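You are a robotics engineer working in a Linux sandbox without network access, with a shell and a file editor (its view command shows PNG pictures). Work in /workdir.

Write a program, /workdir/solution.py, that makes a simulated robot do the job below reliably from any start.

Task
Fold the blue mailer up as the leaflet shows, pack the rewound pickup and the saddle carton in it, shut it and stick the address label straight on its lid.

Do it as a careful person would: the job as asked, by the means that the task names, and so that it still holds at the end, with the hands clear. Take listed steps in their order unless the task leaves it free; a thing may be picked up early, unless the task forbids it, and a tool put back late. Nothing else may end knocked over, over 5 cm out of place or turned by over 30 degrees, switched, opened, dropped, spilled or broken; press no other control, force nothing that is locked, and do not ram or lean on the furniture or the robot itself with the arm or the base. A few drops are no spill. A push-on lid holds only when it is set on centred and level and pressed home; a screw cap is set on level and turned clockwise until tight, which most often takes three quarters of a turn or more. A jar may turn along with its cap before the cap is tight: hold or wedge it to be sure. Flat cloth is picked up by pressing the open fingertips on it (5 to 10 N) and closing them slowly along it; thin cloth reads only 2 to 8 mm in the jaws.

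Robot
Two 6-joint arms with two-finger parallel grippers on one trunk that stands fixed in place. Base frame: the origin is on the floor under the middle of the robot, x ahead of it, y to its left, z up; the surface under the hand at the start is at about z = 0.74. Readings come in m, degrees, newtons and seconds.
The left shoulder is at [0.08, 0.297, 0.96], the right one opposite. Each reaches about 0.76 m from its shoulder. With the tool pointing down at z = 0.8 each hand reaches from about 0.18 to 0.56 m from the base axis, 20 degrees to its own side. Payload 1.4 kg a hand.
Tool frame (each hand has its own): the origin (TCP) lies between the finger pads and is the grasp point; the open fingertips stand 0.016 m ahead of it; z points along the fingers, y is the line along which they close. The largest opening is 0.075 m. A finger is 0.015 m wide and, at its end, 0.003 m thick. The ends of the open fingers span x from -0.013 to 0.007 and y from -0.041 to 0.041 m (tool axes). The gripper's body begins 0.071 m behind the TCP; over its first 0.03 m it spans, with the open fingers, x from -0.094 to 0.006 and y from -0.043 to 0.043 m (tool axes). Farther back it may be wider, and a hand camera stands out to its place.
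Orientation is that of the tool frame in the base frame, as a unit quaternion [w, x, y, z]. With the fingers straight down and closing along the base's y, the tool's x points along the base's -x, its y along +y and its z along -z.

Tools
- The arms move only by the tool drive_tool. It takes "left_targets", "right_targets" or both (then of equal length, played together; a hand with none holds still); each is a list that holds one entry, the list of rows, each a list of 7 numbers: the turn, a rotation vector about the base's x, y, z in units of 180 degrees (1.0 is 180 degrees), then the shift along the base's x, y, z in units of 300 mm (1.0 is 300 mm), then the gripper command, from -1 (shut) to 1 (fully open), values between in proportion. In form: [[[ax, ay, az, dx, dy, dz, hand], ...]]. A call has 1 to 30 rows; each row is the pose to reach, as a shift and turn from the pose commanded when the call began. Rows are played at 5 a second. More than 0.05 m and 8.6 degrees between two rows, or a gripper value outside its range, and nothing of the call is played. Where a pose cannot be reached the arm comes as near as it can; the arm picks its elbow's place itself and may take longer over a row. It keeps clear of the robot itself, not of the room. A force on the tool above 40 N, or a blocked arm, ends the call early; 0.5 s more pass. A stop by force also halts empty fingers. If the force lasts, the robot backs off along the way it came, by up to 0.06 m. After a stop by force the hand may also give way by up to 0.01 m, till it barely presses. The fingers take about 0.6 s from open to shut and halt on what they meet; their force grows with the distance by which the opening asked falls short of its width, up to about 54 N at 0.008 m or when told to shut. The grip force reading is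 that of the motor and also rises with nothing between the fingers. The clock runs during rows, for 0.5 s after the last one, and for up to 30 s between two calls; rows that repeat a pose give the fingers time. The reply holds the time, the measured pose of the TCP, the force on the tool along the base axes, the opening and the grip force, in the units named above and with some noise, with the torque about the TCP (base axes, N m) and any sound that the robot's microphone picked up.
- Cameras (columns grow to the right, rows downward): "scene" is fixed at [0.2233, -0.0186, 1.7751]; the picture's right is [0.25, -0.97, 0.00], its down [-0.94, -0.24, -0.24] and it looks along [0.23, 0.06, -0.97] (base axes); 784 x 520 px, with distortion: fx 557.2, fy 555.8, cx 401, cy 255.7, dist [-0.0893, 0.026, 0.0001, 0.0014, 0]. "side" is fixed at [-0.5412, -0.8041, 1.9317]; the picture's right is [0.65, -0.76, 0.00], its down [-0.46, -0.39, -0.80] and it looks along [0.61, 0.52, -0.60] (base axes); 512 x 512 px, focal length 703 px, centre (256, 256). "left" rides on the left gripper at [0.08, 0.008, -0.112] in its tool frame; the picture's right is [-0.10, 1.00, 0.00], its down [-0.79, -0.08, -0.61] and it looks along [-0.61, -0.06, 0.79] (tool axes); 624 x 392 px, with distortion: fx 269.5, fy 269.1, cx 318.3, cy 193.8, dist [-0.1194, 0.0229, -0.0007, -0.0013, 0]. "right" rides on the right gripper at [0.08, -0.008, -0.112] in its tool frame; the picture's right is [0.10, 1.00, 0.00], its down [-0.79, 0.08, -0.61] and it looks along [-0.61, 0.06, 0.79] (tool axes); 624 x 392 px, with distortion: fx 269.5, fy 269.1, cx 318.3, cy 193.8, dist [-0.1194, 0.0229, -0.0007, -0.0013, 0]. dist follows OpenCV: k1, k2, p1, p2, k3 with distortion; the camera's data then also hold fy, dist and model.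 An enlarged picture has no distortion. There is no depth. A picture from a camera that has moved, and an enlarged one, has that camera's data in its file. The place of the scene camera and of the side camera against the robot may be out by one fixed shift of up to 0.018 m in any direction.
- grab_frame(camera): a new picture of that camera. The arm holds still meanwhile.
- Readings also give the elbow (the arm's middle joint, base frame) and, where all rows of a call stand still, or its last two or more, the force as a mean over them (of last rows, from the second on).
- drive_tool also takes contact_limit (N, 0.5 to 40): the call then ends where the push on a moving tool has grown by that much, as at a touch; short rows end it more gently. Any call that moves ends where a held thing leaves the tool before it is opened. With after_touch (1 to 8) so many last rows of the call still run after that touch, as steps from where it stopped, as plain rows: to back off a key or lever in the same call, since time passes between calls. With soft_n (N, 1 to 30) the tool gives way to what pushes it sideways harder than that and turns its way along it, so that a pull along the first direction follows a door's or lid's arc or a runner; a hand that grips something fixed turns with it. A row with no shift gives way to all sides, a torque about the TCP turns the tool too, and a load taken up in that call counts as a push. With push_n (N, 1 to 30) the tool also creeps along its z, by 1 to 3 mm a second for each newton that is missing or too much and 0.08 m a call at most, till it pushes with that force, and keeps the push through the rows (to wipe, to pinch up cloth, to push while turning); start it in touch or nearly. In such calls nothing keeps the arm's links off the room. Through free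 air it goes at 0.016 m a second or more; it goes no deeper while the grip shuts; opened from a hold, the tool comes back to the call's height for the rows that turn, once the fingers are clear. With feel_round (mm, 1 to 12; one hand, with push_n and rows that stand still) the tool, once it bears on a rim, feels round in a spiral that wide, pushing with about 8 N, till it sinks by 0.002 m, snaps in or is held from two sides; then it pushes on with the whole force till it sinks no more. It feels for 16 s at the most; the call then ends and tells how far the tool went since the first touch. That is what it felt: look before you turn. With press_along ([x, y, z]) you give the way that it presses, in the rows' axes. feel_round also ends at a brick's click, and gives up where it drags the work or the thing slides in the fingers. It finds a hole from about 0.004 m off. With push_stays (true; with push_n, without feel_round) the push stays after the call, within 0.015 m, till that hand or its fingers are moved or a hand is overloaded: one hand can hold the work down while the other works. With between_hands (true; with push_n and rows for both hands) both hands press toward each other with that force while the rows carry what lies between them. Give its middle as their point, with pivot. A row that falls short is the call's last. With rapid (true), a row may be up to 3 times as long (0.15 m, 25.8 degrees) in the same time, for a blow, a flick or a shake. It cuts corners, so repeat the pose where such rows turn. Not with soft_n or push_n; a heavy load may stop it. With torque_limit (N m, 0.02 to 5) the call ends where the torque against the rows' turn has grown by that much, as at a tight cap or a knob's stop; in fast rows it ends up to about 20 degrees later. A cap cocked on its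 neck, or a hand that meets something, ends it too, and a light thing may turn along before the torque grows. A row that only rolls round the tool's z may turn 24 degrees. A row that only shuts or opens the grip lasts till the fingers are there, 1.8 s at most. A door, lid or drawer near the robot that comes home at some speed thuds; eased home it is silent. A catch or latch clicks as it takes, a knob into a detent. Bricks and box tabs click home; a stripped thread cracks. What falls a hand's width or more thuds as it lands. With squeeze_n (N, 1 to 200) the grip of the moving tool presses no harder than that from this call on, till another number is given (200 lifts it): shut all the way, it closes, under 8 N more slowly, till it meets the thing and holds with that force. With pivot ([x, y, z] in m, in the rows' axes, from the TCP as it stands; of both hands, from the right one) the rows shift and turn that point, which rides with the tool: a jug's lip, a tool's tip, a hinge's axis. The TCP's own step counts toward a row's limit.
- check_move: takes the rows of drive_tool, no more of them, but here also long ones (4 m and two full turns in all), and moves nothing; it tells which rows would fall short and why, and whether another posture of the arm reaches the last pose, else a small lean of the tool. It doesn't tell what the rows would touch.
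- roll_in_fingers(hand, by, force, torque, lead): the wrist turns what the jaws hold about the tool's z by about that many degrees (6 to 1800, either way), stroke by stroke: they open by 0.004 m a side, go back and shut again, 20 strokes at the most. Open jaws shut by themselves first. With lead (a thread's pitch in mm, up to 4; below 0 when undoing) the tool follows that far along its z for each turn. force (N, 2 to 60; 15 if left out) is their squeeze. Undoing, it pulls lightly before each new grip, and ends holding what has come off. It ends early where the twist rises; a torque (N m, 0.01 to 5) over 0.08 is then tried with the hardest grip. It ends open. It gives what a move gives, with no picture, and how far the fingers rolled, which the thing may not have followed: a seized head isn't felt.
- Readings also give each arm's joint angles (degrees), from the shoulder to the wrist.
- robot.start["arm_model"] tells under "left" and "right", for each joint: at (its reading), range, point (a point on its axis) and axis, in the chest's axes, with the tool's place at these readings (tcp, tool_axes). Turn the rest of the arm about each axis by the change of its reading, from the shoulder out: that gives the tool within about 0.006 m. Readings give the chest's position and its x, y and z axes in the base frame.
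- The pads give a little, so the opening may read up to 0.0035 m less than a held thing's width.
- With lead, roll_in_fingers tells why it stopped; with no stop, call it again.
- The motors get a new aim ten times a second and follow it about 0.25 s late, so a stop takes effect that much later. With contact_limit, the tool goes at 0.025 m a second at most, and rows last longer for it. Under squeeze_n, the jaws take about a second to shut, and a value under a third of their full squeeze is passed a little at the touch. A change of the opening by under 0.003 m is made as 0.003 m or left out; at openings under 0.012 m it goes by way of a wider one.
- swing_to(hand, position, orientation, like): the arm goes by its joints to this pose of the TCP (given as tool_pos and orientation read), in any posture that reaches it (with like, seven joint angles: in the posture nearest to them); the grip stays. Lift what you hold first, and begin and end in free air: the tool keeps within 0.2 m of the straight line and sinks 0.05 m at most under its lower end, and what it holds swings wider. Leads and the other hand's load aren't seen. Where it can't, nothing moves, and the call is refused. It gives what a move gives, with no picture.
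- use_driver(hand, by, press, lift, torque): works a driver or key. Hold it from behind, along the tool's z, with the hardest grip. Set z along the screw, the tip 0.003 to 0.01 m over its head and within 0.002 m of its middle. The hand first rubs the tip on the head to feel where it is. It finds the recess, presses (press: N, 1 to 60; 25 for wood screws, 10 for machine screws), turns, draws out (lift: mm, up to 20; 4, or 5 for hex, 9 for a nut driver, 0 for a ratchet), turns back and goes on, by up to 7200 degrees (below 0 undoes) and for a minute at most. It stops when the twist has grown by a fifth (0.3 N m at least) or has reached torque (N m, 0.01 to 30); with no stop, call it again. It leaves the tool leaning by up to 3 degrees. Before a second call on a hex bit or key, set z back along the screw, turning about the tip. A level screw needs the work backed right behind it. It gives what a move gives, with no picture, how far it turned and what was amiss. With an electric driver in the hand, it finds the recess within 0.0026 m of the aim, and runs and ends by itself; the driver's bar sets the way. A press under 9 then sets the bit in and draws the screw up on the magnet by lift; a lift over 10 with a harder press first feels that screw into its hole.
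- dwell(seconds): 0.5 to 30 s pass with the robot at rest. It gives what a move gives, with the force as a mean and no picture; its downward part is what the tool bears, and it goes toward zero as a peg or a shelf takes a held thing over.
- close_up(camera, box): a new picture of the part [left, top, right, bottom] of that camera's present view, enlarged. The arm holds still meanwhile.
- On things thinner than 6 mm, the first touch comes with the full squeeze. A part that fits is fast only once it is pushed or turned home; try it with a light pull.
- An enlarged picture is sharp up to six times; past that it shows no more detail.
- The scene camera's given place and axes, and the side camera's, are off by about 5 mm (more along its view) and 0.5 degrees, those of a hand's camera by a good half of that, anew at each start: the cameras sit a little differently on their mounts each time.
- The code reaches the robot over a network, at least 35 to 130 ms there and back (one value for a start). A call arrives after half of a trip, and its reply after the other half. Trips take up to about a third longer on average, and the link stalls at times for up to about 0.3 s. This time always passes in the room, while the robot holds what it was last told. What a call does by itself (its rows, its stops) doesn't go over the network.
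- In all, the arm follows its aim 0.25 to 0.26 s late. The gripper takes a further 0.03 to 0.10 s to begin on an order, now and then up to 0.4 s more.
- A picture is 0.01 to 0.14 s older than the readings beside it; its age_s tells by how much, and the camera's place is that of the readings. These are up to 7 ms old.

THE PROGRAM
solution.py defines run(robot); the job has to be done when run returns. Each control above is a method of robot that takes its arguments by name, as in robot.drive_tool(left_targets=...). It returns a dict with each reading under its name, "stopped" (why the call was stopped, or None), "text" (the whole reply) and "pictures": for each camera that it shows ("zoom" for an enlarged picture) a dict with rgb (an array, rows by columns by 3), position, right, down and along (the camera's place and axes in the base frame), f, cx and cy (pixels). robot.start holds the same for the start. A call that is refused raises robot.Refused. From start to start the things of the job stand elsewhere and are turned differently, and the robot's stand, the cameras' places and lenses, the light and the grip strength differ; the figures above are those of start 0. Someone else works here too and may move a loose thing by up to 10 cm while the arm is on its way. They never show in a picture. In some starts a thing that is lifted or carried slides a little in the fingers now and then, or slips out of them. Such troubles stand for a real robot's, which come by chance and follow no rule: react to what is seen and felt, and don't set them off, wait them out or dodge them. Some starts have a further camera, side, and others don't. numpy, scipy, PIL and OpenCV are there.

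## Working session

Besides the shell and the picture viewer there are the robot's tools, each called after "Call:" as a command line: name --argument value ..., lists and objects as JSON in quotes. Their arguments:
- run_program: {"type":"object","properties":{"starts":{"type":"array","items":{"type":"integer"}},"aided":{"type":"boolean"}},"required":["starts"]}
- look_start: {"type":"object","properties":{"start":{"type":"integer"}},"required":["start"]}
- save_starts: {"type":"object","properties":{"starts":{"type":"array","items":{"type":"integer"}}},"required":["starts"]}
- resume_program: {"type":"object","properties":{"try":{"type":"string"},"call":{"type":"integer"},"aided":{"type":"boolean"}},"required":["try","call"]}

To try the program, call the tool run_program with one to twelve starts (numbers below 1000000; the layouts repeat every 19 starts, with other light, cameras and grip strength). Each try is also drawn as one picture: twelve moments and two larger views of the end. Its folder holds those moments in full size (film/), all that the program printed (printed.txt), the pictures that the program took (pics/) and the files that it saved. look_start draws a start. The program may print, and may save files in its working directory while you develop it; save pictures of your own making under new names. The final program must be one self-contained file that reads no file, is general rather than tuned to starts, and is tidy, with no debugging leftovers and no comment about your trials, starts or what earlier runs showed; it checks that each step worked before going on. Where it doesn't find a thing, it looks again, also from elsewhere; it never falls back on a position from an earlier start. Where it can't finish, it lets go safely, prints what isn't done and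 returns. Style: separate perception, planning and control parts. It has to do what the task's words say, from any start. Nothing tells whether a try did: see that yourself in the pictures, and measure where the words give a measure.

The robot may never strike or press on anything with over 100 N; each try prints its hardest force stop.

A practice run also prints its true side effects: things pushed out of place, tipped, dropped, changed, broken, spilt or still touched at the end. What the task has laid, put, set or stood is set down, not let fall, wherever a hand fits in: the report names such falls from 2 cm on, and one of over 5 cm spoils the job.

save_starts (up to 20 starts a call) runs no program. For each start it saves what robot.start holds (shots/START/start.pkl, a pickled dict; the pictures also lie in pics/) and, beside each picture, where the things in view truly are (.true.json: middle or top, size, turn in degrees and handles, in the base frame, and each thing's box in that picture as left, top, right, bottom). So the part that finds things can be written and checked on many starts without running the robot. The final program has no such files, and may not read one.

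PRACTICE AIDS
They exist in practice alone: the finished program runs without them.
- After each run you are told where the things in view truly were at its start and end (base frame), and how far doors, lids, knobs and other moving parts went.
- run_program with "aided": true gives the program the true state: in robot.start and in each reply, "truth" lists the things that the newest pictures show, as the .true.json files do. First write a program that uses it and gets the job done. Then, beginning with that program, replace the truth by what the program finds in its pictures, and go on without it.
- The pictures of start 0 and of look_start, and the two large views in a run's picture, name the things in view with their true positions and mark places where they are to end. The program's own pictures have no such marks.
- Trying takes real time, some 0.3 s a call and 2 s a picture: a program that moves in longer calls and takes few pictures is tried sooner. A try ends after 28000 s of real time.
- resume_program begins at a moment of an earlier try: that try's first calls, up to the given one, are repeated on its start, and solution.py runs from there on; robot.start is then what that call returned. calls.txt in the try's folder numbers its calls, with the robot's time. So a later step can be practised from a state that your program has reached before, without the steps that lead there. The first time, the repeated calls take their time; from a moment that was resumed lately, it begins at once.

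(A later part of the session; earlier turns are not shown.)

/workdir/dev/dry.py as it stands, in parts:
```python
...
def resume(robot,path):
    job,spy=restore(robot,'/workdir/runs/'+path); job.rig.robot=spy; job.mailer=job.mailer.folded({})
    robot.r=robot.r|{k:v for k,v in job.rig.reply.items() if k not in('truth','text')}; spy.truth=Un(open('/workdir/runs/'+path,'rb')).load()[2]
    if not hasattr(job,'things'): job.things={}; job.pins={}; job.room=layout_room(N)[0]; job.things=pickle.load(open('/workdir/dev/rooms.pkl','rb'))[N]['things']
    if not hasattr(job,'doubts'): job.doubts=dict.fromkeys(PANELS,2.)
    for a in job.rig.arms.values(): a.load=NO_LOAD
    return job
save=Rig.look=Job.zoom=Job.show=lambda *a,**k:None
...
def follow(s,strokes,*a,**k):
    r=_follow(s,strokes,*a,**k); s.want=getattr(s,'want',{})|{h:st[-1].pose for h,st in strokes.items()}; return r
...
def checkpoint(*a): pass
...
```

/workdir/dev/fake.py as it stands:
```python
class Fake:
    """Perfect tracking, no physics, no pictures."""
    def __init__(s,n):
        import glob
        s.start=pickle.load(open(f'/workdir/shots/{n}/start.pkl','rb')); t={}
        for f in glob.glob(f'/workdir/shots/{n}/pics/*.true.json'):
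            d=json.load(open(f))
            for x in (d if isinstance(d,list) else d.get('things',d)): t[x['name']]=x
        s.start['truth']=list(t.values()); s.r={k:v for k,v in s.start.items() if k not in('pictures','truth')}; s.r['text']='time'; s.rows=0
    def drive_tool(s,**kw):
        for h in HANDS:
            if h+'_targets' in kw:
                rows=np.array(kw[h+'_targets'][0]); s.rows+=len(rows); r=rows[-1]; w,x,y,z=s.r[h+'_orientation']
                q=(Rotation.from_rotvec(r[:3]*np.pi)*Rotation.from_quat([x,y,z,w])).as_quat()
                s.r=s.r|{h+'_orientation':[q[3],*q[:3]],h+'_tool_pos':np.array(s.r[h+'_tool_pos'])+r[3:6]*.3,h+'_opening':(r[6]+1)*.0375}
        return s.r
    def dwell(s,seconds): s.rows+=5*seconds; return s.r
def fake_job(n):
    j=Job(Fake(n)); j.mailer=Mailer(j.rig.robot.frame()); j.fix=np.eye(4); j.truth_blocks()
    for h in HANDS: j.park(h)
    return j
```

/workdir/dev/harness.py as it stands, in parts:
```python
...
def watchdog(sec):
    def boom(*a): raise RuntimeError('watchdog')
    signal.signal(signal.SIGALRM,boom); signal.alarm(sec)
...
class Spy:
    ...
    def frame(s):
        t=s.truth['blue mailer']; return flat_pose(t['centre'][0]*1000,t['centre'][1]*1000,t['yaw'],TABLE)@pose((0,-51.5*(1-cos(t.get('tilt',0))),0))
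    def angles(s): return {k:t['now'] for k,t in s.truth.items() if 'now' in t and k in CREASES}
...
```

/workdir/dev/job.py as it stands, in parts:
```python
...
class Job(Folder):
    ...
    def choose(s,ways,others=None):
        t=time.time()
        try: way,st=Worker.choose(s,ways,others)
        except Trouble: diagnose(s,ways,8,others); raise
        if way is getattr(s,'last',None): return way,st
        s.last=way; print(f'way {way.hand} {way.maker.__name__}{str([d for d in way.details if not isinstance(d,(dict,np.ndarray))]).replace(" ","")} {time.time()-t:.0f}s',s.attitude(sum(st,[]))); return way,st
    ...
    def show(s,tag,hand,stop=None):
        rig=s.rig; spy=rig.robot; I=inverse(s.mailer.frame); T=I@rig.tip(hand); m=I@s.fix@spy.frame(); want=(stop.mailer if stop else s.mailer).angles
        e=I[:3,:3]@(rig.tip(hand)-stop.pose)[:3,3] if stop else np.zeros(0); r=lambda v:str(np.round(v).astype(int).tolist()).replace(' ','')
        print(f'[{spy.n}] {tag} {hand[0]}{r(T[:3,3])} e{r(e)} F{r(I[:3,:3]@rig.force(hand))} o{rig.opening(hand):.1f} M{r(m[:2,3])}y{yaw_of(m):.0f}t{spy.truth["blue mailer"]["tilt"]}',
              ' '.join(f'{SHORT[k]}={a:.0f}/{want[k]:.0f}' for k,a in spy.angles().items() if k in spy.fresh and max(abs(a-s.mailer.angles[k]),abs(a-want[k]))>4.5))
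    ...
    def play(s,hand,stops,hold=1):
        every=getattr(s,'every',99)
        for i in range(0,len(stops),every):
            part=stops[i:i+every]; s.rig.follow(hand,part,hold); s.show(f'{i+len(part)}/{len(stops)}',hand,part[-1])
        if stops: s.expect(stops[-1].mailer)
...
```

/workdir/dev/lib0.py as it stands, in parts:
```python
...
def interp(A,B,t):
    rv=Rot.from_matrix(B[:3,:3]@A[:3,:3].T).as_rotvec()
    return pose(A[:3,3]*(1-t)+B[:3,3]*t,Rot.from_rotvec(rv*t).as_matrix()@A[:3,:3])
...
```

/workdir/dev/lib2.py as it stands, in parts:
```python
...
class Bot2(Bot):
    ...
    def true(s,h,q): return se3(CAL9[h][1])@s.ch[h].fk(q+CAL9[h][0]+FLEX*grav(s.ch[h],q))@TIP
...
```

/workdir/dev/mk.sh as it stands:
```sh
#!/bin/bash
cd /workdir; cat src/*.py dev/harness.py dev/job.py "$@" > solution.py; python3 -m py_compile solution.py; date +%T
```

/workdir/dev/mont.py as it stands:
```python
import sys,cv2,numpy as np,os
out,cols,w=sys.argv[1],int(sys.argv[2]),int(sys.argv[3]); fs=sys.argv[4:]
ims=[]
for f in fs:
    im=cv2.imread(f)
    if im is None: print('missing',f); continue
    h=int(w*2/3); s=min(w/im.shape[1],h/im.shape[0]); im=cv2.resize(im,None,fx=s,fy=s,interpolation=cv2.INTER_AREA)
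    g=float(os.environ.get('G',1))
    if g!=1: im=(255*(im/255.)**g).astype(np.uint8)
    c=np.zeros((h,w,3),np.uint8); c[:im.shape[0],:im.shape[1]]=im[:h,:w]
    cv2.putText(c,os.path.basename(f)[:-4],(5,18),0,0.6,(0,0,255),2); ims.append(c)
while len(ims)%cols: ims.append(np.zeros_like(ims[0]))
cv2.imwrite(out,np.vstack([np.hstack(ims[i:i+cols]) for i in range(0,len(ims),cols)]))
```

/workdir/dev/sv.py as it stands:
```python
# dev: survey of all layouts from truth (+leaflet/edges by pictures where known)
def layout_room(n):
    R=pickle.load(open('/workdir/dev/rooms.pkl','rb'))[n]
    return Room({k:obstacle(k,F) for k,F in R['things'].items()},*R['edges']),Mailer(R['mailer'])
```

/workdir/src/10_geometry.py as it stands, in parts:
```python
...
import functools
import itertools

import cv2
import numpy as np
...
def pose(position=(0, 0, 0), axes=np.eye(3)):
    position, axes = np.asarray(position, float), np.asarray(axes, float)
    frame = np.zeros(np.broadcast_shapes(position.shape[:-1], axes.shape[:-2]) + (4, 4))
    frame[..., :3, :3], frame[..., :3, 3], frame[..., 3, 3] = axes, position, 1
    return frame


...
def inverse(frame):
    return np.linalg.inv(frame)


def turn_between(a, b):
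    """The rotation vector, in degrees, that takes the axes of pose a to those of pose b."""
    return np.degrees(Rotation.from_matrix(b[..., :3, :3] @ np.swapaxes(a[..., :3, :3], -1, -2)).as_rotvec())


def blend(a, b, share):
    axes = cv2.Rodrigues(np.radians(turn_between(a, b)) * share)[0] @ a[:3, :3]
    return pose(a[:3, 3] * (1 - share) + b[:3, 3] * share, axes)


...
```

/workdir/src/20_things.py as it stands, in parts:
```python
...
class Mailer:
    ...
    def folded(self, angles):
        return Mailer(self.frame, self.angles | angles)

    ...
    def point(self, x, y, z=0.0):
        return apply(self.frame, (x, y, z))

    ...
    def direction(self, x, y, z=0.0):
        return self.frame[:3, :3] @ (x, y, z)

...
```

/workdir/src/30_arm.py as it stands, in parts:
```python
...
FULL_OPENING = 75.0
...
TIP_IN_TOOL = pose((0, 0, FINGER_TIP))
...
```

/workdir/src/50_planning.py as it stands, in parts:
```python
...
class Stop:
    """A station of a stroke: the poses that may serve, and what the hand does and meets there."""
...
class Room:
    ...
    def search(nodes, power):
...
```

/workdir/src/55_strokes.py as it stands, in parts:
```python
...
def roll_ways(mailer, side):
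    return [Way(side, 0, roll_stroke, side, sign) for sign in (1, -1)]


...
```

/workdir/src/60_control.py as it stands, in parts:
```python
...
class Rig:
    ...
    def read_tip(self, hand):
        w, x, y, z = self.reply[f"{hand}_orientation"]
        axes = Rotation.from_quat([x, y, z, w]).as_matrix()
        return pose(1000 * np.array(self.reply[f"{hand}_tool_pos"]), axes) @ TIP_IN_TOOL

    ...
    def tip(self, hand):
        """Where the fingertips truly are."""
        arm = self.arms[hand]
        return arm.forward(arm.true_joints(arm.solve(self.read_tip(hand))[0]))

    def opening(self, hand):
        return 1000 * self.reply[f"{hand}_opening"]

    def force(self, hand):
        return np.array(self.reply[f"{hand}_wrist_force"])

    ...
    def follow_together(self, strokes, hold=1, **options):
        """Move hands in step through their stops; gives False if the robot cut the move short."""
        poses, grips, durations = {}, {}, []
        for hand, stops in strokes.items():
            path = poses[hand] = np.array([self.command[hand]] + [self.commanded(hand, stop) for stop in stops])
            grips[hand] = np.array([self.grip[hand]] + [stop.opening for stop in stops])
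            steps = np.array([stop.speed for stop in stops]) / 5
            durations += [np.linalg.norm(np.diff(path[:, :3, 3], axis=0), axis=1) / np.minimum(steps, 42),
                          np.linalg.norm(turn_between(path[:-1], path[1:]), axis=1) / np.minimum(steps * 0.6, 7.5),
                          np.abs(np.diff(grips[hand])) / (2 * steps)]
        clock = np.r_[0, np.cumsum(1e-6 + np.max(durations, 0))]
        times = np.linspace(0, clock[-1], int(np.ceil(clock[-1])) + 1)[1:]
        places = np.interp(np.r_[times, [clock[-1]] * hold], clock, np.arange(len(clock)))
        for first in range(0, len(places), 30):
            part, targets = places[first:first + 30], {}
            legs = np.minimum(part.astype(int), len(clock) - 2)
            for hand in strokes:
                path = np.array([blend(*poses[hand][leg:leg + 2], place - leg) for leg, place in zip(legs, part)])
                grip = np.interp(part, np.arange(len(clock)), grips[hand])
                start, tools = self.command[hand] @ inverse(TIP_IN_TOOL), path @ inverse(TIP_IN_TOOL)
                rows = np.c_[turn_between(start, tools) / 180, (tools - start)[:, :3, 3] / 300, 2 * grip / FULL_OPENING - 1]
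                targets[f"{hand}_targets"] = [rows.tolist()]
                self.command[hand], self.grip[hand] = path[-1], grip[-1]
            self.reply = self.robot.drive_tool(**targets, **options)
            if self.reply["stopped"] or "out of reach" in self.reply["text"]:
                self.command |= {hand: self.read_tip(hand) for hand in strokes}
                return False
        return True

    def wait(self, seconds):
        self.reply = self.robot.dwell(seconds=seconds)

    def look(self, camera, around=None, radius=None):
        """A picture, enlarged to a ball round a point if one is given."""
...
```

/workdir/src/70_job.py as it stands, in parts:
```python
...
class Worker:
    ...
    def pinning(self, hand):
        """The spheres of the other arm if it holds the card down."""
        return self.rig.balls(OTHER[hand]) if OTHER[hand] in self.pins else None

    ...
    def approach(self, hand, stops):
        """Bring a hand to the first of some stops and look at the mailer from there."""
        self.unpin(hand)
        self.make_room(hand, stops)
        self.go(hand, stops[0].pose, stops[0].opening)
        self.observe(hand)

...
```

View /tmp/m.png

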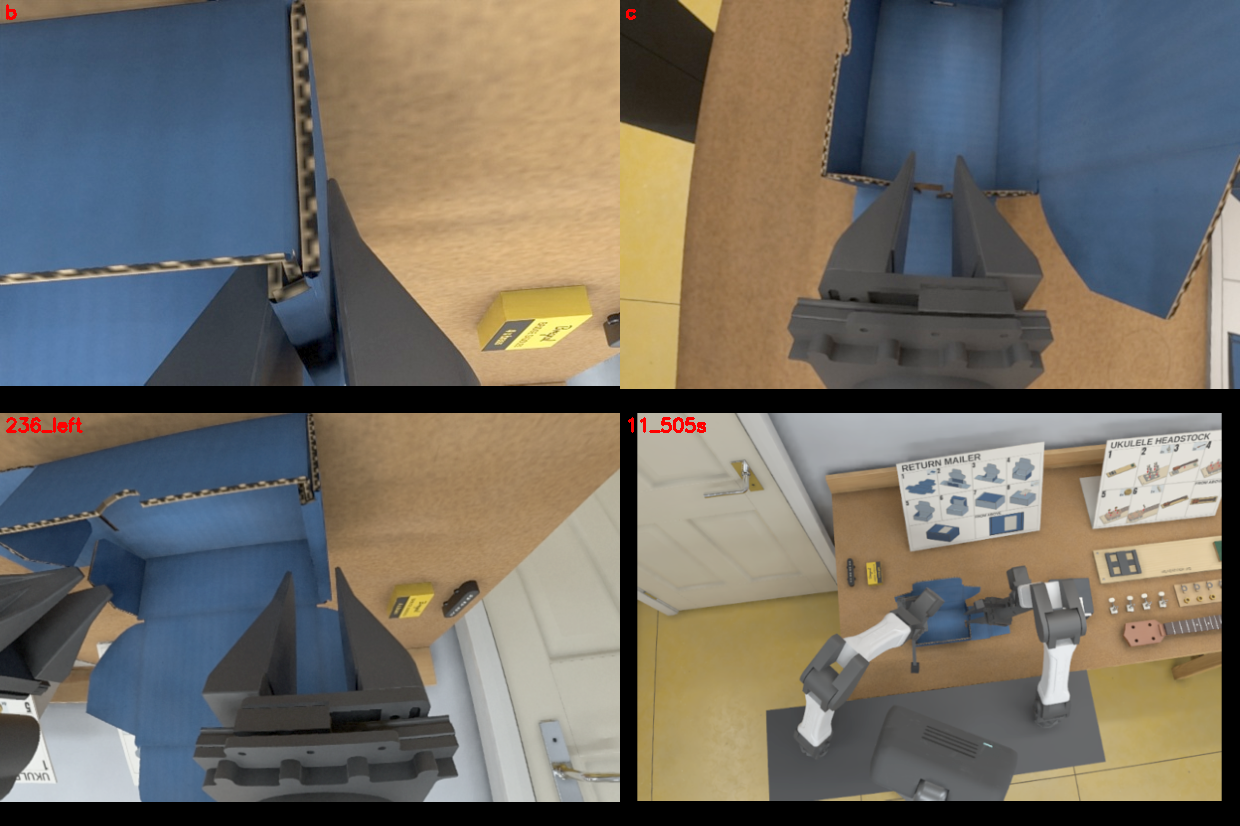

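```bash
cd /workdir && python3 - <<'EOF'
p='src/60_control.py'; s=open(p).read()
old=s[s.index('        for first in range(0, len(places), 30):'):s.index('    def wait(')]
new='''        while len(places):
            part, places, targets = places[:30], places[30:], {}
            legs = np.minimum(part.astype(int), len(clock) - 2)
            for hand in strokes:
                path = np.array([blend(*poses[hand][leg:leg + 2], place - leg) for leg, place in zip(legs, part)])
                grip = np.interp(part, np.arange(len(clock)), grips[hand])
                start, tools = self.command[hand] @ inverse(TIP_IN_TOOL), path @ inverse(TIP_IN_TOOL)
                rows = np.c_[turn_between(start, tools) / 180, (tools - start)[:, :3, 3] / 300, 2 * grip / FULL_OPENING - 1]
                targets[f"{hand}_targets"] = [rows.tolist()]
                self.command[hand], self.grip[hand] = path[-1], grip[-1]
            self.reply = self.robot.drive_tool(**targets, **options)
            if self.reply["stopped"] or "out of reach" in self.reply["text"]:
                self.command |= {hand: self.read_tip(hand) for hand in strokes}
                slipped = re.search(r"row (\\d+).*left the tool", self.reply["stopped"] or "")
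                if not slipped:
                    return False
                places = np.r_[part[max(int(slipped[1]) - 2, 1):], places]
        return True

'''
s=s.replace(old,new); open(p,'w').write(s)
p='src/10_geometry.py'; s=open(p).read(); s=s.replace('import itertools\n','import itertools\nimport re\n'); open(p,'w').write(s)
EOF
cat > dev/e29.py <<'EOF'
def run(robot):
    watchdog(900)
    j=resume(robot,'053_start3/ck_brace.pkl'); rig=j.rig; spy=rig.robot; j.every=99
    way,st=j.choose(roll_ways(j.mailer,'left'),j.pinning('left'))
    j.approach('left',sum(st,[])); j.mailer=j.mailer.folded({'left back ear':81}); take,there,back2=j.choose([way],j.pinning('left'))[1]
    def tell(tag): A=spy.angles(); j.show(tag,'left'); print('    ',rig.reply['left_grasp_force'],[A['left '+k] for k in ('outer','top','inner')])
    def tab(n): save(rig.look('right',j.mailer.point(-77,0,3),18),n)
    j.play('left',take); rig.follow('left',there[:9]); tell('165')
    a=copy.copy(there[9]); a.opening=0; rig.follow('left',[a],5,squeeze_n=3); tell('light'); tab('a')
    for k in (10,11):
        a=copy.copy(there[k]); a.opening=0; a.force=a.force*0.6; rig.follow('left',[a],2); tell('down'); 
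    tab('b')
    rig.follow('left',back2,1,squeeze_n=200); tell('left'); tab('c')
    T=back2[-1].pose.copy(); T[:3,3]=j.mailer.point(-80,0,75); rig.follow('left',[Stop(T,j.mailer,0)],3)
    T[:3,3]=j.mailer.point(-80,0,64)
    for f in (5,12,20): rig.follow('left',[Stop(T,j.mailer,0,-f*Z)],3); tell(f'press {f}')
    tab('d'); rig.follow('left',[Stop(pose(20*Z)@T,j.mailer,0)],3); tell('off')
EOF
dev/mk.sh dev/e29.py; python3 dev/dry.py 3 | tail -1
```

```text
00:05:12
sim s 23.8
```

Call:
resume_program --try "053_start3" --call 175 --aided true

```text
start 3: the program ran to its end; ended at 508 s after 17 calls; force stops 0; side effects: ret box right front ear is still touched; ret box right back ear is still touched; ret box left inner is still touched; picture: runs/055_start3/film.png
truly, at the start (base frame, m): blue mailer middle [0.355, -0.138, 0.741], turned -66.0 degrees; rewound pickup middle [0.29, 0.15, 0.748], turned 126.0 degrees; blue mailer inside top [0.358, -0.136, 0.743], turned -66.0 degrees; saddle carton middle [0.476, 0.147, 0.748], turned 41.0 degrees; address label middle [0.341, -0.446, 0.815], turned -94.0 degrees; blue mailer right front ear middle [0.325, -0.263, 0.741], turned to -0.0 degrees (shut 90.0, open 0.0); blue mailer front wall middle [0.282, -0.171, 0.741], turned to 0.0 degrees (shut 90.0, open 0.0); blue mailer right outer wall middle [0.401, -0.24, 0.741], turned to -0.0 degrees (shut 90.0, open 0.0); blue mailer right wall top middle [0.414, -0.27, 0.741], turned to -0.0 degrees (shut 90.0, open 0.0); blue mailer right inner wall middle [0.427, -0.298, 0.741], turned to -0.0 degrees (shut 90.0, open 0.0); label feeder middle [0.383, -0.45, 0.777], turned -94.0 degrees; blue mailer right back ear middle [0.469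, -0.198, 0.741], turned to 0.0 degrees (shut 90.0, open 0.0); blue mailer left front ear middle [0.241, -0.077, 0.741], turned to -0.0 degrees (shut 90.0, open 0.0); blue mailer back wall middle [0.428, -0.104, 0.741], turned to -0.0 degrees (shut 90.0, open 0.0); blue mailer left outer wall middle [0.309, -0.035, 0.741], turned to -0.0 degrees (shut 90.0, open 0.0); blue mailer left wall top middle [0.295, -0.006, 0.741], turned to -0.0 degrees (shut 90.0, open 0.0)
truly, at the end (base frame, m): blue mailer middle [0.364, -0.066, 0.741], turned -90.0 degrees; rewound pickup middle [0.571, 0.193, 0.748], turned 179.0 degrees; blue mailer inside top [0.368, -0.066, 0.743], turned -90.0 degrees; saddle carton middle [0.557, 0.12, 0.748], turned 0.0 degrees; address label middle [0.341, -0.446, 0.815], turned -94.0 degrees; blue mailer left inner wall middle [0.365, 0.027, 0.806], turned to 46.3 degrees (shut 90.0, open 0.0); blue mailer right back ear middle [0.395, -0.146, 0.771], turned to 88.4 degrees (shut 90.0, open 0.0); blue mailer right front ear middle [0.333, -0.145, 0.771], turned to 91.1 degrees (shut 90.0, open 0.0); blue mailer left wall top middle [0.365, 0.053, 0.79], turned to 54.9 degrees (shut 90.0, open 0.0); blue mailer left front ear middle [0.334, 0.016, 0.771], turned to 86.7 degrees (shut 90.0, open 0.0); blue mailer right outer wall middle [0.364, -0.178, 0.742], turned to 0.9 degrees (shut 90.0, open 0.0); blue mailer left lid wing middle [0.425, 0.027, 0.849], turned to 0.0 degrees (shut 90.0, open 0.0); blue mailer left outer wall middle [0.365, 0.036, 0.764], turned to 51.2 degrees (shut 90.0, open 0.0); blue mailer left back ear middle [0.396, 0.017, 0.771], turned to 82.9 degrees (shut 90.0, open 0.0); blue mailer right lid wing middle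 [0.424, -0.159, 0.849], turned to 0.0 degrees (shut 90.0, open 0.0); blue mailer right wall top middle [0.364, -0.211, 0.743], turned to 0.4 degrees (shut 90.0, open 0.0)
truly, parts that move: blue mailer right front ear turns from 90 (shut) to 0 (open) degrees: -0 at the start, -0 to 93.2 on the way, 91.1 at the end; blue mailer front wall turns from 90 (shut) to 0 (open) degrees: 0 at the start, 0 to 85.5 on the way, 85.5 at the end; blue mailer right outer wall turns from 90 (shut) to 0 (open) degrees: -0 at the start, -0 to 2.4 on the way, 0.9 at the end; blue mailer right wall top turns from 90 (shut) to 0 (open) degrees: -0 at the start, -0 to 0.5 on the way, 0.4 at the end; blue mailer right inner wall turns from 90 (shut) to 0 (open) degrees: -0 at the start, -0 to -0 on the way, -0 at the end; blue mailer right back ear turns from 90 (shut) to 0 (open) degrees: 0 at the start, 0 to 90.8 on the way, 88.4 at the end; blue mailer left front ear turns from 90 (shut) to 0 (open) degrees: -0 at the start, -0 to 90 on the way, 86.7 at the end; blue mailer back wall turns from 90 (shut) to 0 (open) degrees: -0 at the start, -0 to 85 on the way, 85 at the end
way left roll_stroke['left',-1] 0s 64@-146c-63 55@-142c-67 43@-133c-73 34@-116c-81 30@-90c-90
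[177] seen l d[2,5,0]y0 front=84 back=84 lfe=87 lbe=104!81 lo=45 lt=30 rfe=84!89 rbe=83!87
[178] 2/2 l[-137,-4,57] e[-2,-4,-3] F[-1,-1,-1] o0.0 M[0,0]y0t0 rfe=89/84
[179] 165 l[-75,1,31] e[] F[2,-1,10] o20.9 M[1,1]y0t0 rfe=90/84 rbe=88/83 lo=90/45 lt=95/30 lbe=90/81 li=64/-2
     12.7 [90.4, 95.1, 64.5]
[180] light l[-75,2,29] e[] F[1,-2,11] o21.2 M[1,1]y0t0 rfe=90/84 rbe=88/83 lo=90/45 lt=94/30 lbe=90/81 li=66/-2
     6.6 [90.1, 94.5, 65.9]
[182] down l[-75,1,29] e[] F[-1,-3,11] o21.2 M[1,1]y0t0 rfe=90/84 rbe=88/83 lo=90/45 lt=94/30 lbe=90/81 li=66/-2
     6.2 [90.1, 94.5, 65.9]
[183] down l[-74,2,25] e[] F[-1,-2,12] o22.3 M[1,1]y0t0 rfe=90/84 rbe=88/83 lo=90/45 lt=95/30 lbe=90/81 li=65/-2
     6.2 [89.8, 95.2, 65.2]
[185] left l[-80,-2,71] e[] F[-1,-1,-2] o24.1 M[1,0]y0t2 rfe=93/84 rbe=91/83 lo=79/45 lt=61/30 lbe=88/81 li=53/-2
     0.8 [79.0, 61.3, 52.9]
[188] press 5 l[-83,-4,65] e[] F[1,0,8] o0.0 M[1,0]y0t0 rfe=91/84 rbe=88/83 lo=58/45 lt=64/30 li=53/-2
     41.9 [57.6, 63.9, 52.9]
[189] press 12 l[-84,-5,64] e[] F[-1,-2,13] o0.0 M[1,0]y0t0 rfe=91/84 rbe=88/83 lo=58/45 lt=64/30 li=53/-2
     42.0 [57.5, 63.9, 53.1]
[190] press 20 l[-85,-6,62] e[] F[0,0,21] o0.0 M[1,0]y0t0 rfe=91/84 rbe=88/83 lo=58/45 lt=64/30 li=53/-2
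     42.2 [57.5, 63.9, 53.3]
[192] off l[-81,-1,81] e[] F[-1,1,-1] o0.0 M[1,0]y0t0 rfe=91/84 rbe=88/83 lo=51/45 lt=55/30 li=46/-2
     41.7 [51.2, 54.9, 46.3]
```

```bash
cd /workdir && G=0.6 python3 dev/mont.py /tmp/m.png 2 620 runs/055_start3/{a,b,c,d}.jpg
```

```text
(no output)
```

View /tmp/m.png

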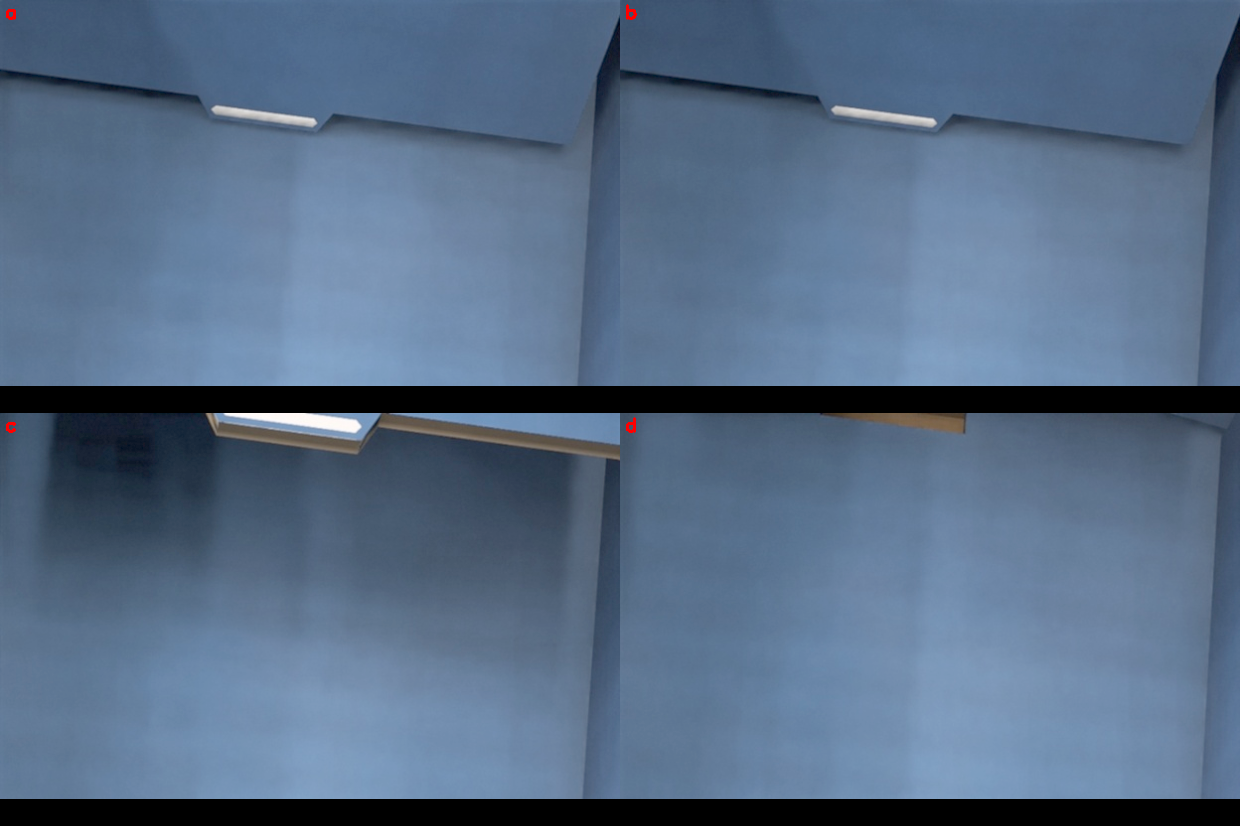

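```bash
cd /workdir && cat > dev/e29.py <<'EOF'
def run(robot):
    watchdog(900)
    j=resume(robot,'053_start3/ck_brace.pkl'); rig=j.rig; spy=rig.robot; j.every=99
    way,st=j.choose(roll_ways(j.mailer,'left'),j.pinning('left'))
    j.approach('left',sum(st,[])); j.mailer=j.mailer.folded({'left back ear':81}); take,there,back2=j.choose([way],j.pinning('left'))[1]
    def tell(tag): A=spy.angles(); j.show(tag,'left'); print('    ',rig.reply['left_grasp_force'],[A['left '+k] for k in ('outer','top','inner')])
    def tab(n): save(rig.look('right',j.mailer.point(-77,0,3),18),n)
    def at(z,o,f=0,x=-80): 
        T=there[9].pose.copy(); T[:3,3]=j.mailer.point(x,0,z); return Stop(T,j.mailer,o,f*Z,speed=30)
    j.play('left',take); rig.follow('left',there[:8]); tell('145')
    rig.follow('left',[at(28,20,2,-76),at(28,12,2),at(28,0,0)],5); tell('hard'); tab('a')
    rig.follow('left',[at(28,0,0)],5,squeeze_n=2); tell('light')
    rig.follow('left',[at(22,0,-2)],3); tell('down')
    rig.follow('left',[at(16,0,-4)],3); tell('down'); tab('b')
    rig.follow('left',[at(18,14,0)],3); tell('open')
    rig.follow('left',[at(18,22,0)],3,squeeze_n=200); tell('open')
    rig.follow('left',[at(75,22,0)],1); tell('left'); tab('c'); checkpoint(j,rig,'left')
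    rig.follow('left',[at(75,0)],3)
    for f in (5,12,20): rig.follow('left',[at(64,0,-f)],3); tell(f'press {f}')
    tab('d'); rig.follow('left',[at(84,0)],3); tell('off')
EOF
dev/mk.sh dev/e29.py; python3 dev/dry.py 3 | tail -1
```

```text
00:07:33
sim s 31.0
```

Call:
resume_program --try "053_start3" --call 175 --aided true

```text
start 3: the program ran to its end; ended at 517 s after 20 calls; force stops 0; side effects: ret box right front ear is still touched; ret box right back ear is still touched; picture: runs/056_start3/film.png
truly, at the start (base frame, m): blue mailer middle [0.355, -0.138, 0.741], turned -66.0 degrees; rewound pickup middle [0.29, 0.15, 0.748], turned 126.0 degrees; blue mailer inside top [0.358, -0.136, 0.743], turned -66.0 degrees; saddle carton middle [0.476, 0.147, 0.748], turned 41.0 degrees; address label middle [0.341, -0.446, 0.815], turned -94.0 degrees; blue mailer right front ear middle [0.325, -0.263, 0.741], turned to -0.0 degrees (shut 90.0, open 0.0); blue mailer front wall middle [0.282, -0.171, 0.741], turned to 0.0 degrees (shut 90.0, open 0.0); blue mailer right outer wall middle [0.401, -0.24, 0.741], turned to -0.0 degrees (shut 90.0, open 0.0); blue mailer right wall top middle [0.414, -0.27, 0.741], turned to -0.0 degrees (shut 90.0, open 0.0); blue mailer right inner wall middle [0.427, -0.298, 0.741], turned to -0.0 degrees (shut 90.0, open 0.0); label feeder middle [0.383, -0.45, 0.777], turned -94.0 degrees; blue mailer right back ear middle [0.469, -0.198, 0.741], turned to 0.0 degrees (shut 90.0, open 0.0); blue mailer left front ear middle [0.241, -0.077, 0.741], turned to -0.0 degrees (shut 90.0, open 0.0); blue mailer back wall middle [0.428, -0.104, 0.741], turned to -0.0 degrees (shut 90.0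, open 0.0); blue mailer left outer wall middle [0.309, -0.035, 0.741], turned to -0.0 degrees (shut 90.0, open 0.0); blue mailer left wall top middle [0.295, -0.006, 0.741], turned to -0.0 degrees (shut 90.0, open 0.0)
truly, at the end (base frame, m): blue mailer middle [0.365, -0.067, 0.741], turned -91.0 degrees; rewound pickup middle [0.571, 0.193, 0.748], turned 179.0 degrees; blue mailer inside top [0.369, -0.067, 0.743], turned -91.0 degrees; saddle carton middle [0.557, 0.12, 0.748], turned 0.0 degrees; address label middle [0.341, -0.446, 0.815], turned -94.0 degrees; blue mailer left inner wall middle [0.366, 0.025, 0.797], turned to 67.5 degrees (shut 90.0, open 0.0); blue mailer right back ear middle [0.395, -0.147, 0.771], turned to 91.2 degrees (shut 90.0, open 0.0); blue mailer right front ear middle [0.333, -0.146, 0.771], turned to 93.6 degrees (shut 90.0, open 0.0); blue mailer left wall top middle [0.366, 0.054, 0.788], turned to 52.5 degrees (shut 90.0, open 0.0); blue mailer left front ear middle [0.334, 0.014, 0.771], turned to 86.9 degrees (shut 90.0, open 0.0); blue mailer right outer wall middle [0.364, -0.18, 0.742], turned to 0.9 degrees (shut 90.0, open 0.0); blue mailer left outer wall middle [0.366, 0.035, 0.763], turned to 48.5 degrees (shut 90.0, open 0.0); blue mailer left lid wing middle [0.426, 0.025, 0.849], turned to 0.0 degrees (shut 90.0, open 0.0); blue mailer left back ear middle [0.397, 0.015, 0.771], turned to 82.4 degrees (shut 90.0, open 0.0); blue mailer right lid wing middle [0.424, -0.161, 0.849], turned to 0.0 degrees (shut 90.0, open 0.0); blue mailer right wall top middle [0.363, -0.212, 0.742], turned to 0.4 degrees (shut 90.0, open 0.0)
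truly, parts that move: blue mailer right front ear turns from 90 (shut) to 0 (open) degrees: -0 at the start, -0 to 93.7 on the way, 93.6 at the end; blue mailer front wall turns from 90 (shut) to 0 (open) degrees: 0 at the start, 0 to 85.6 on the way, 85.6 at the end; blue mailer right outer wall turns from 90 (shut) to 0 (open) degrees: -0 at the start, -0 to 0.9 on the way, 0.9 at the end; blue mailer right wall top turns from 90 (shut) to 0 (open) degrees: -0 at the start, -0 to 0.5 on the way, 0.4 at the end; blue mailer right inner wall turns from 90 (shut) to 0 (open) degrees: -0 at the start, -0 to -0 on the way, -0 at the end; blue mailer right back ear turns from 90 (shut) to 0 (open) degrees: 0 at the start, 0 to 91.4 on the way, 91.2 at the end; blue mailer left front ear turns from 90 (shut) to 0 (open) degrees: -0 at the start, -0 to 89.8 on the way, 86.9 at the end; blue mailer back wall turns from 90 (shut) to 0 (open) degrees: -0 at the start, -0 to 85 on the way, 85 at the end
way left roll_stroke['left',-1] 0s 64@-146c-63 55@-142c-67 43@-133c-73 34@-116c-81 30@-90c-90
[177] seen l d[2,5,0]y0 front=84 back=84 lfe=87 lbe=104!81 lo=45 lt=30 rfe=84!89 rbe=83!87
[178] 2/2 l[-136,-4,58] e[-2,-4,-2] F[-1,-1,-1] o0.0 M[0,0]y0t0 rfe=89/84
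[179] 145 l[-71,0,30] e[] F[1,0,3] o29.2 M[0,0]y0t0 rfe=90/84 rbe=87/83 lo=90/45 lt=96/30 lbe=90/81 li=53/-2
     0.1 [90.3, 96.3, 53.3]
[180] hard l[-78,1,31] e[] F[0,-1,1] o8.3 M[2,1]y-1t0 rfe=93/84 rbe=91/83 lo=90/45 lt=65/30 lbe=90/81 li=115/-2
     36.7 [90.2, 64.8, 115.0]
[182] light l[-78,1,31] e[] F[0,0,1] o8.3 M[2,1]y-1t0 rfe=93/84 rbe=91/83 lo=90/45 lt=65/30 lbe=90/81 li=115/-2
     36.2 [90.2, 64.8, 115.0]
[183] down l[-79,1,31] e[] F[1,0,7] o8.3 M[2,1]y-1t0 rfe=93/84 rbe=91/83 lo=90/45 lt=65/30 lbe=90/81 li=115/-2
     36.6 [90.2, 64.8, 115.0]
[184] down l[-79,1,30] e[] F[-3,-3,12] o8.3 M[2,1]y-1t0 rfe=93/84 rbe=91/83 lo=90/45 lt=65/30 lbe=90/81 li=115/-2
     36.7 [90.2, 64.7, 115.2]
[186] open l[-77,2,27] e[] F[0,-2,2] o13.7 M[2,1]y-1t0 rfe=93/84 rbe=91/83 lo=89/45 lt=72/30 lbe=89/81 li=102/-2
     0.6 [89.4, 71.5, 102.4]
[187] open l[-74,2,24] e[] F[1,0,2] o21.6 M[2,1]y-1t0 rfe=93/84 rbe=91/83 lo=89/45 lt=71/30 lbe=89/81 li=94/-2
     0.2 [88.7, 71.1, 93.8]
[188] left l[-82,-4,69] e[] F[-1,-1,-2] o21.6 M[2,1]y-1t1 rfe=94/84 rbe=91/83 lo=78/45 lt=53/30 lbe=88/81 li=68/-2
     0.4 [77.7, 53.2, 67.6]
CK left 189
[191] press 5 l[-83,-5,65] e[] F[1,-1,8] o0.0 M[2,1]y-1t0 rfe=93/84 rbe=91/83 lo=50/45 lt=53/30 li=67/-2
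     42.0 [49.9, 52.9, 66.7]
[192] press 12 l[-83,-6,64] e[] F[0,0,14] o0.0 M[2,1]y-1t0 rfe=93/84 rbe=91/83 lo=50/45 lt=53/30 li=67/-2
     42.5 [49.9, 52.9, 66.9]
[193] press 20 l[-85,-8,62] e[] F[1,-1,20] o0.0 M[2,1]y-1t0 rfe=93/84 rbe=91/83 lo=50/45 lt=53/30 li=67/-2
     42.6 [49.8, 52.9, 67.2]
[195] off l[-81,-2,80] e[] F[1,0,-1] o0.0 M[2,1]y-1t0 rfe=94/84 rbe=91/83 lt=52/30 li=68/-2
     42.6 [48.5, 52.5, 67.5]
```

```bash
cd /workdir && cat > dev/e29.py <<'EOF'
def run(robot):
    watchdog(900)
    j=resume(robot,'053_start3/ck_brace.pkl'); rig=j.rig; spy=rig.robot; j.every=99
    way,st=j.choose(roll_ways(j.mailer,'left'),j.pinning('left'))
    j.approach('left',sum(st,[])); j.mailer=j.mailer.folded({'left back ear':81}); take,there,back2=j.choose([way],j.pinning('left'))[1]
    def tell(tag): A=spy.angles(); r=lambda v:np.round(v).astype(int).tolist(); I=inverse(j.mailer.frame); print(f'[{spy.n}]',tag,r((I@rig.tip('left'))[:3,3]),r(I[:3,:3]@rig.force('left')),round(rig.opening('left'),1),rig.reply['left_grasp_force'],[A['left '+k] for k in ('outer','top','inner')])
    def tab(n): save(rig.look('right',j.mailer.point(-77,0,3),18),n)
    def at(z,o,f=0,x=-80): 
        T=there[9].pose.copy(); T[:3,3]=j.mailer.point(x,0,z); return Stop(T,j.mailer,o,f*Z,speed=30)
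    j.play('left',take); rig.follow('left',there[:8]); tell('145')
    rig.follow('left',[at(28,20,2,-76),at(28,12,2),at(28,0,0)],5,squeeze_n=8); tell('closed 8'); 
    rig.follow('left',[at(28,0,0)],5); tell('wait'); tab('a')
    for z,f in ((24,-5),(20,-10),(16,-14),(12,-18),(8,-20)): rig.follow('left',[at(z,0,f)],2); tell('down')
    tab('b')
    rig.follow('left',[at(14,0,0),at(14,14,0)],3,squeeze_n=200); tell('open')
    rig.follow('left',[at(18,22,0)],3); tell('open')
    rig.follow('left',[at(75,22,0)],1); tell('left'); tab('c'); checkpoint(j,rig,'left')
EOF
dev/mk.sh dev/e29.py; python3 dev/dry.py 3 | tail -1
```

```text
00:09:19
sim s 26.6
```

Call:
resume_program --try "053_start3" --call 175 --aided true

```text
start 3: the program ran to its end; ended at 512 s after 17 calls; force stops 0; side effects: ret box right back ear is still touched; ret box right front ear is still touched; picture: runs/057_start3/film.png
truly, at the start (base frame, m): blue mailer middle [0.355, -0.138, 0.741], turned -66.0 degrees; rewound pickup middle [0.29, 0.15, 0.748], turned 126.0 degrees; blue mailer inside top [0.358, -0.136, 0.743], turned -66.0 degrees; saddle carton middle [0.476, 0.147, 0.748], turned 41.0 degrees; address label middle [0.341, -0.446, 0.815], turned -94.0 degrees; blue mailer right front ear middle [0.325, -0.263, 0.741], turned to -0.0 degrees (shut 90.0, open 0.0); blue mailer front wall middle [0.282, -0.171, 0.741], turned to 0.0 degrees (shut 90.0, open 0.0); blue mailer right outer wall middle [0.401, -0.24, 0.741], turned to -0.0 degrees (shut 90.0, open 0.0); blue mailer right wall top middle [0.414, -0.27, 0.741], turned to -0.0 degrees (shut 90.0, open 0.0); blue mailer right inner wall middle [0.427, -0.298, 0.741], turned to -0.0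 degrees (shut 90.0, open 0.0); label feeder middle [0.383, -0.45, 0.777], turned -94.0 degrees; blue mailer right back ear middle [0.469, -0.198, 0.741], turned to 0.0 degrees (shut 90.0, open 0.0); blue mailer left front ear middle [0.241, -0.077, 0.741], turned to -0.0 degrees (shut 90.0, open 0.0); blue mailer back wall middle [0.428, -0.104, 0.741], turned to -0.0 degrees (shut 90.0, open 0.0); blue mailer left outer wall middle [0.309, -0.035, 0.741], turned to -0.0 degrees (shut 90.0, open 0.0); blue mailer left wall top middle [0.295, -0.006, 0.741], turned to -0.0 degrees (shut 90.0, open 0.0)
truly, at the end (base frame, m): blue mailer middle [0.364, -0.066, 0.741], turned -90.0 degrees; rewound pickup middle [0.571, 0.193, 0.748], turned 179.0 degrees; blue mailer inside top [0.368, -0.066, 0.743], turned -90.0 degrees; saddle carton middle [0.557, 0.12, 0.748], turned 0.0 degrees; address label middle [0.341, -0.446, 0.815], turned -94.0 degrees; blue mailer left wall top middle [0.365, 0.014, 0.801], turned to 70.1 degrees (shut 90.0, open 0.0); blue mailer right back ear middle [0.395, -0.147, 0.771], turned to 89.0 degrees (shut 90.0, open 0.0); blue mailer right front ear middle [0.333, -0.146, 0.771], turned to 91.4 degrees (shut 90.0, open 0.0); blue mailer left inner wall middle [0.365, 0.009, 0.774], turned to 106.7 degrees (shut 90.0, open 0.0); blue mailer left outer wall middle [0.365, 0.017, 0.771], turned to 89.7 degrees (shut 90.0, open 0.0); blue mailer left front ear middle [0.334, 0.014, 0.771], turned to 89.4 degrees (shut 90.0, open 0.0); blue mailer left back ear middle [0.396, 0.013, 0.771], turned to 89.4 degrees (shut 90.0, open 0.0); blue mailer right outer wall middle [0.364, -0.179, 0.742], turned to 0.8 degrees (shut 90.0, open 0.0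); blue mailer left lid wing middle [0.426, 0.026, 0.849], turned to 0.0 degrees (shut 90.0, open 0.0); blue mailer right lid wing middle [0.425, -0.16, 0.849], turned to 0.0 degrees (shut 90.0, open 0.0); blue mailer right wall top middle [0.363, -0.211, 0.742], turned to 0.4 degrees (shut 90.0, open 0.0)
truly, parts that move: blue mailer right front ear turns from 90 (shut) to 0 (open) degrees: -0 at the start, -0 to 91.4 on the way, 91.4 at the end; blue mailer front wall turns from 90 (shut) to 0 (open) degrees: 0 at the start, 0 to 85.6 on the way, 85.6 at the end; blue mailer right outer wall turns from 90 (shut) to 0 (open) degrees: -0 at the start, -0 to 1.1 on the way, 0.8 at the end; blue mailer right wall top turns from 90 (shut) to 0 (open) degrees: -0 at the start, -0 to 0.5 on the way, 0.4 at the end; blue mailer right inner wall turns from 90 (shut) to 0 (open) degrees: -0 at the start, -0 to -0 on the way, -0 at the end; blue mailer right back ear turns from 90 (shut) to 0 (open) degrees: 0 at the start, 0 to 89 on the way, 89 at the end; blue mailer left front ear turns from 90 (shut) to 0 (open) degrees: -0 at the start, -0 to 89.7 on the way, 89.4 at the end; blue mailer back wall turns from 90 (shut) to 0 (open) degrees: -0 at the start, -0 to 85 on the way, 85 at the end
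way left roll_stroke['left',-1] 0s 64@-146c-63 55@-142c-67 43@-133c-73 34@-116c-81 30@-90c-90
[177] seen l d[2,5,0]y0 front=84 back=84 lfe=87 lbe=104!81 lo=45 lt=30 rfe=84!89 rbe=83!87
[178] 2/2 l[-137,-5,57] e[-2,-5,-3] F[-1,-1,-1] o0.0 M[0,0]y0t0 rfe=89/84
[179] 145 [-71, -1, 29] [2, 1, 3] 29.2 0.2 [90.2, 96.1, 54.2]
[180] closed 8 [-76, 0, 29] [0, -1, 0] 17.3 7.1 [89.9, 78.8, 89.0]
[181] wait [-76, 0, 29] [-1, 1, 0] 16.9 6.8 [89.8, 78.9, 89.0]
[183] down [-77, -1, 27] [0, 0, 8] 16.9 6.8 [89.7, 78.9, 89.1]
[184] down [-78, -1, 25] [0, -2, 13] 17.3 8.0 [89.7, 78.9, 89.1]
[185] down [-77, -2, 21] [-3, -4, 16] 17.6 10.6 [89.7, 78.8, 89.3]
[186] down [-79, -5, 5] [1, 1, 14] 18.0 5.5 [89.2, 74.1, 97.5]
[187] down [-79, -6, 4] [-1, -1, 19] 18.0 4.2 [89.2, 74.1, 97.5]
[189] open [-78, -3, 10] [-1, -1, -1] 14.4 0.0 [89.7, 70.6, 106.7]
[190] open [-80, -2, 13] [-1, 0, -2] 22.3 0.1 [89.7, 70.2, 106.9]
[191] left [-80, -2, 70] [0, -1, -1] 22.3 0.0 [89.7, 70.1, 106.7]
CK left 192
```

```bash
cd /workdir && G=0.6 python3 dev/mont.py /tmp/m.png 2 620 runs/057_start3/{a,b,c}.jpg; python3 - <<'EOF'
import json,glob
f=glob.glob('/workdir/shots/3/pics/*scene.true.json')[0]; d=json.load(open(f))
for x in (d if isinstance(d,list) else d.get('things',d)):
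    if 'inner' in x['name'] or x['name']=='blue mailer' or 'top' in x['name']: print(x)
EOF
```

```text
{'name': 'blue mailer', 'centre': [0.355, -0.138, 0.741], 'size': [0.166, 0.103, 0.003], 'yaw': -66.0, 'tilt': 0, 'foot_top_z': [0.74, 0.743], 'box': [398, 249, 485, 325]}
{'name': 'blue mailer right wall top', 'centre': [0.414, -0.27, 0.741], 'moves': 'turns', 'axis': [-0.91, -0.41, 0.0], 'pivot': [0.413, -0.266, 0.741], 'now': -0.0, 'shut_open': [90.0, 0.0], 'box': [495, 252, 501, 265]}
{'name': 'blue mailer right inner wall', 'centre': [0.427, -0.298, 0.741], 'handles': [[0.436, -0.317, 0.741]], 'moves': 'turns', 'axis': [-0.91, -0.41, 0.0], 'pivot': [0.416, -0.273, 0.741], 'now': -0.0, 'shut_open': [90.0, 0.0]}
{'name': 'blue mailer left wall top', 'centre': [0.295, -0.006, 0.741], 'moves': 'turns', 'axis': [0.91, 0.41, 0.0], 'pivot': [0.297, -0.009, 0.741], 'now': -0.0, 'shut_open': [90.0, 0.0], 'box': [373, 300, 398, 339]}
```

View /tmp/m.png

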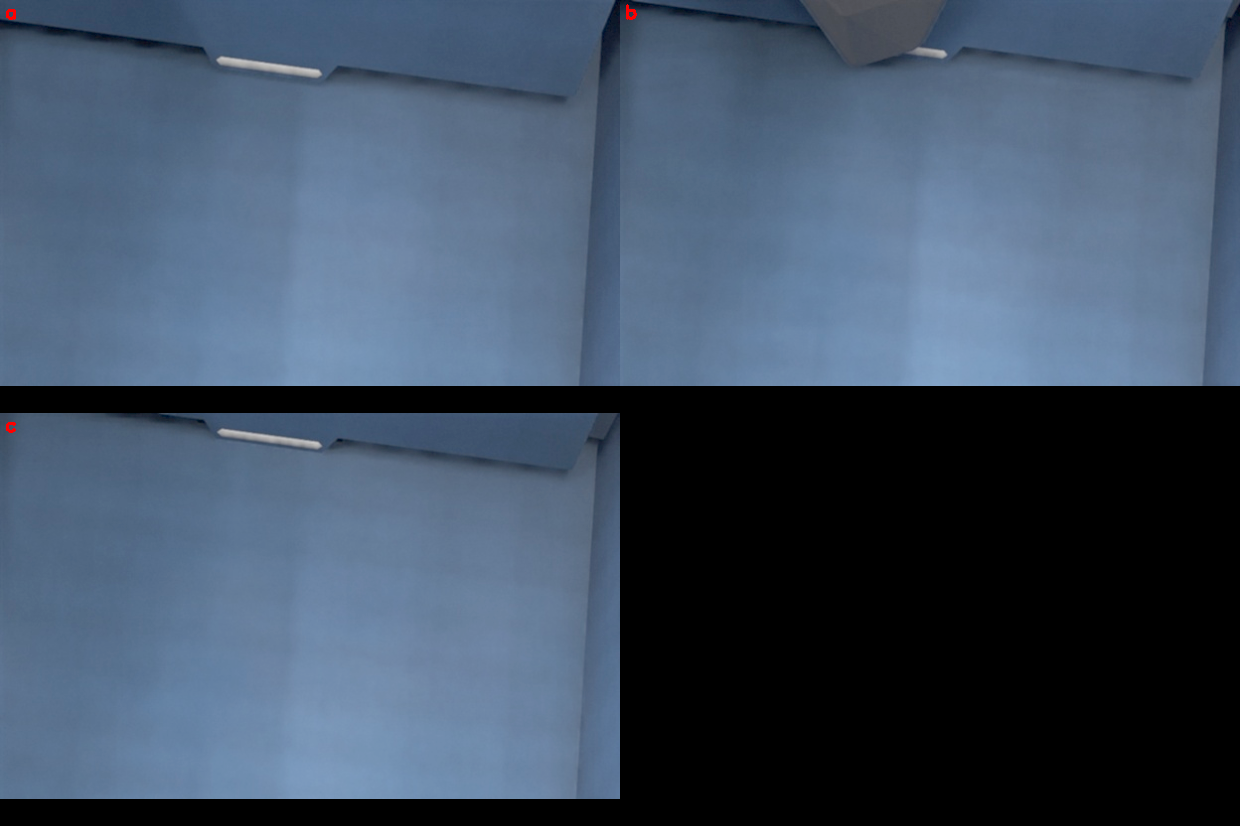

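```bash
cd /workdir && cat > dev/e30.py <<'EOF'
def run(robot):
    watchdog(900)
    j=resume(robot,'057_start3/ck_left.pkl'); rig=j.rig; spy=rig.robot; j.every=99
    def tell(tag): A=spy.angles(); r=lambda v:np.round(v).astype(int).tolist(); I=inverse(j.mailer.frame); print(f'[{spy.n}]',tag,r((I@rig.tip('left'))[:3,3]),r(I[:3,:3]@rig.force('left')),round(rig.opening('left'),1),rig.reply['left_grasp_force'],[A['left '+k] for k in ('outer','top','inner')],r((I@j.fix@spy.frame())[:2,3]))
    def tab(n): save(rig.look('right',j.mailer.point(-77,0,3),18),n)
    T0=rig.tip('left')
    def at(z,o,f=0,x=-80,out=0): 
        T=T0.copy(); T[:3,3]=j.mailer.point(x,0,z); return Stop(T,j.mailer,o,j.mailer.direction(-out,0,f),speed=30)
    rig.follow('left',[at(75,24,0,-78),at(26,24,0,-78)]); tell('in')
    for out in (0,3,5): rig.follow('left',[at(26,24,0,-86,out)],2); tell(f'out {out}')
    tab('a')
    for z,f in ((22,-2),(18,-4),(14,-5),(10,-6)): rig.follow('left',[at(z,24,f,-86,5)],2); tell('down')
    tab('b')
    rig.follow('left',[at(14,24,0,-80)],3); tell('off')
    rig.follow('left',[at(75,24,0)],1); tell('left'); tab('c'); checkpoint(j,rig,'left2')
    rig.follow('left',[at(75,0)],3)
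    for f in (5,12,20): rig.follow('left',[at(64,0,-f)],3); tell(f'press {f}')
    tab('d'); rig.follow('left',[at(84,0)],3); tell('off')
EOF
dev/mk.sh dev/e30.py; python3 dev/dry.py 3 | tail -1
```

```text
00:10:59
sim s 25.2
```

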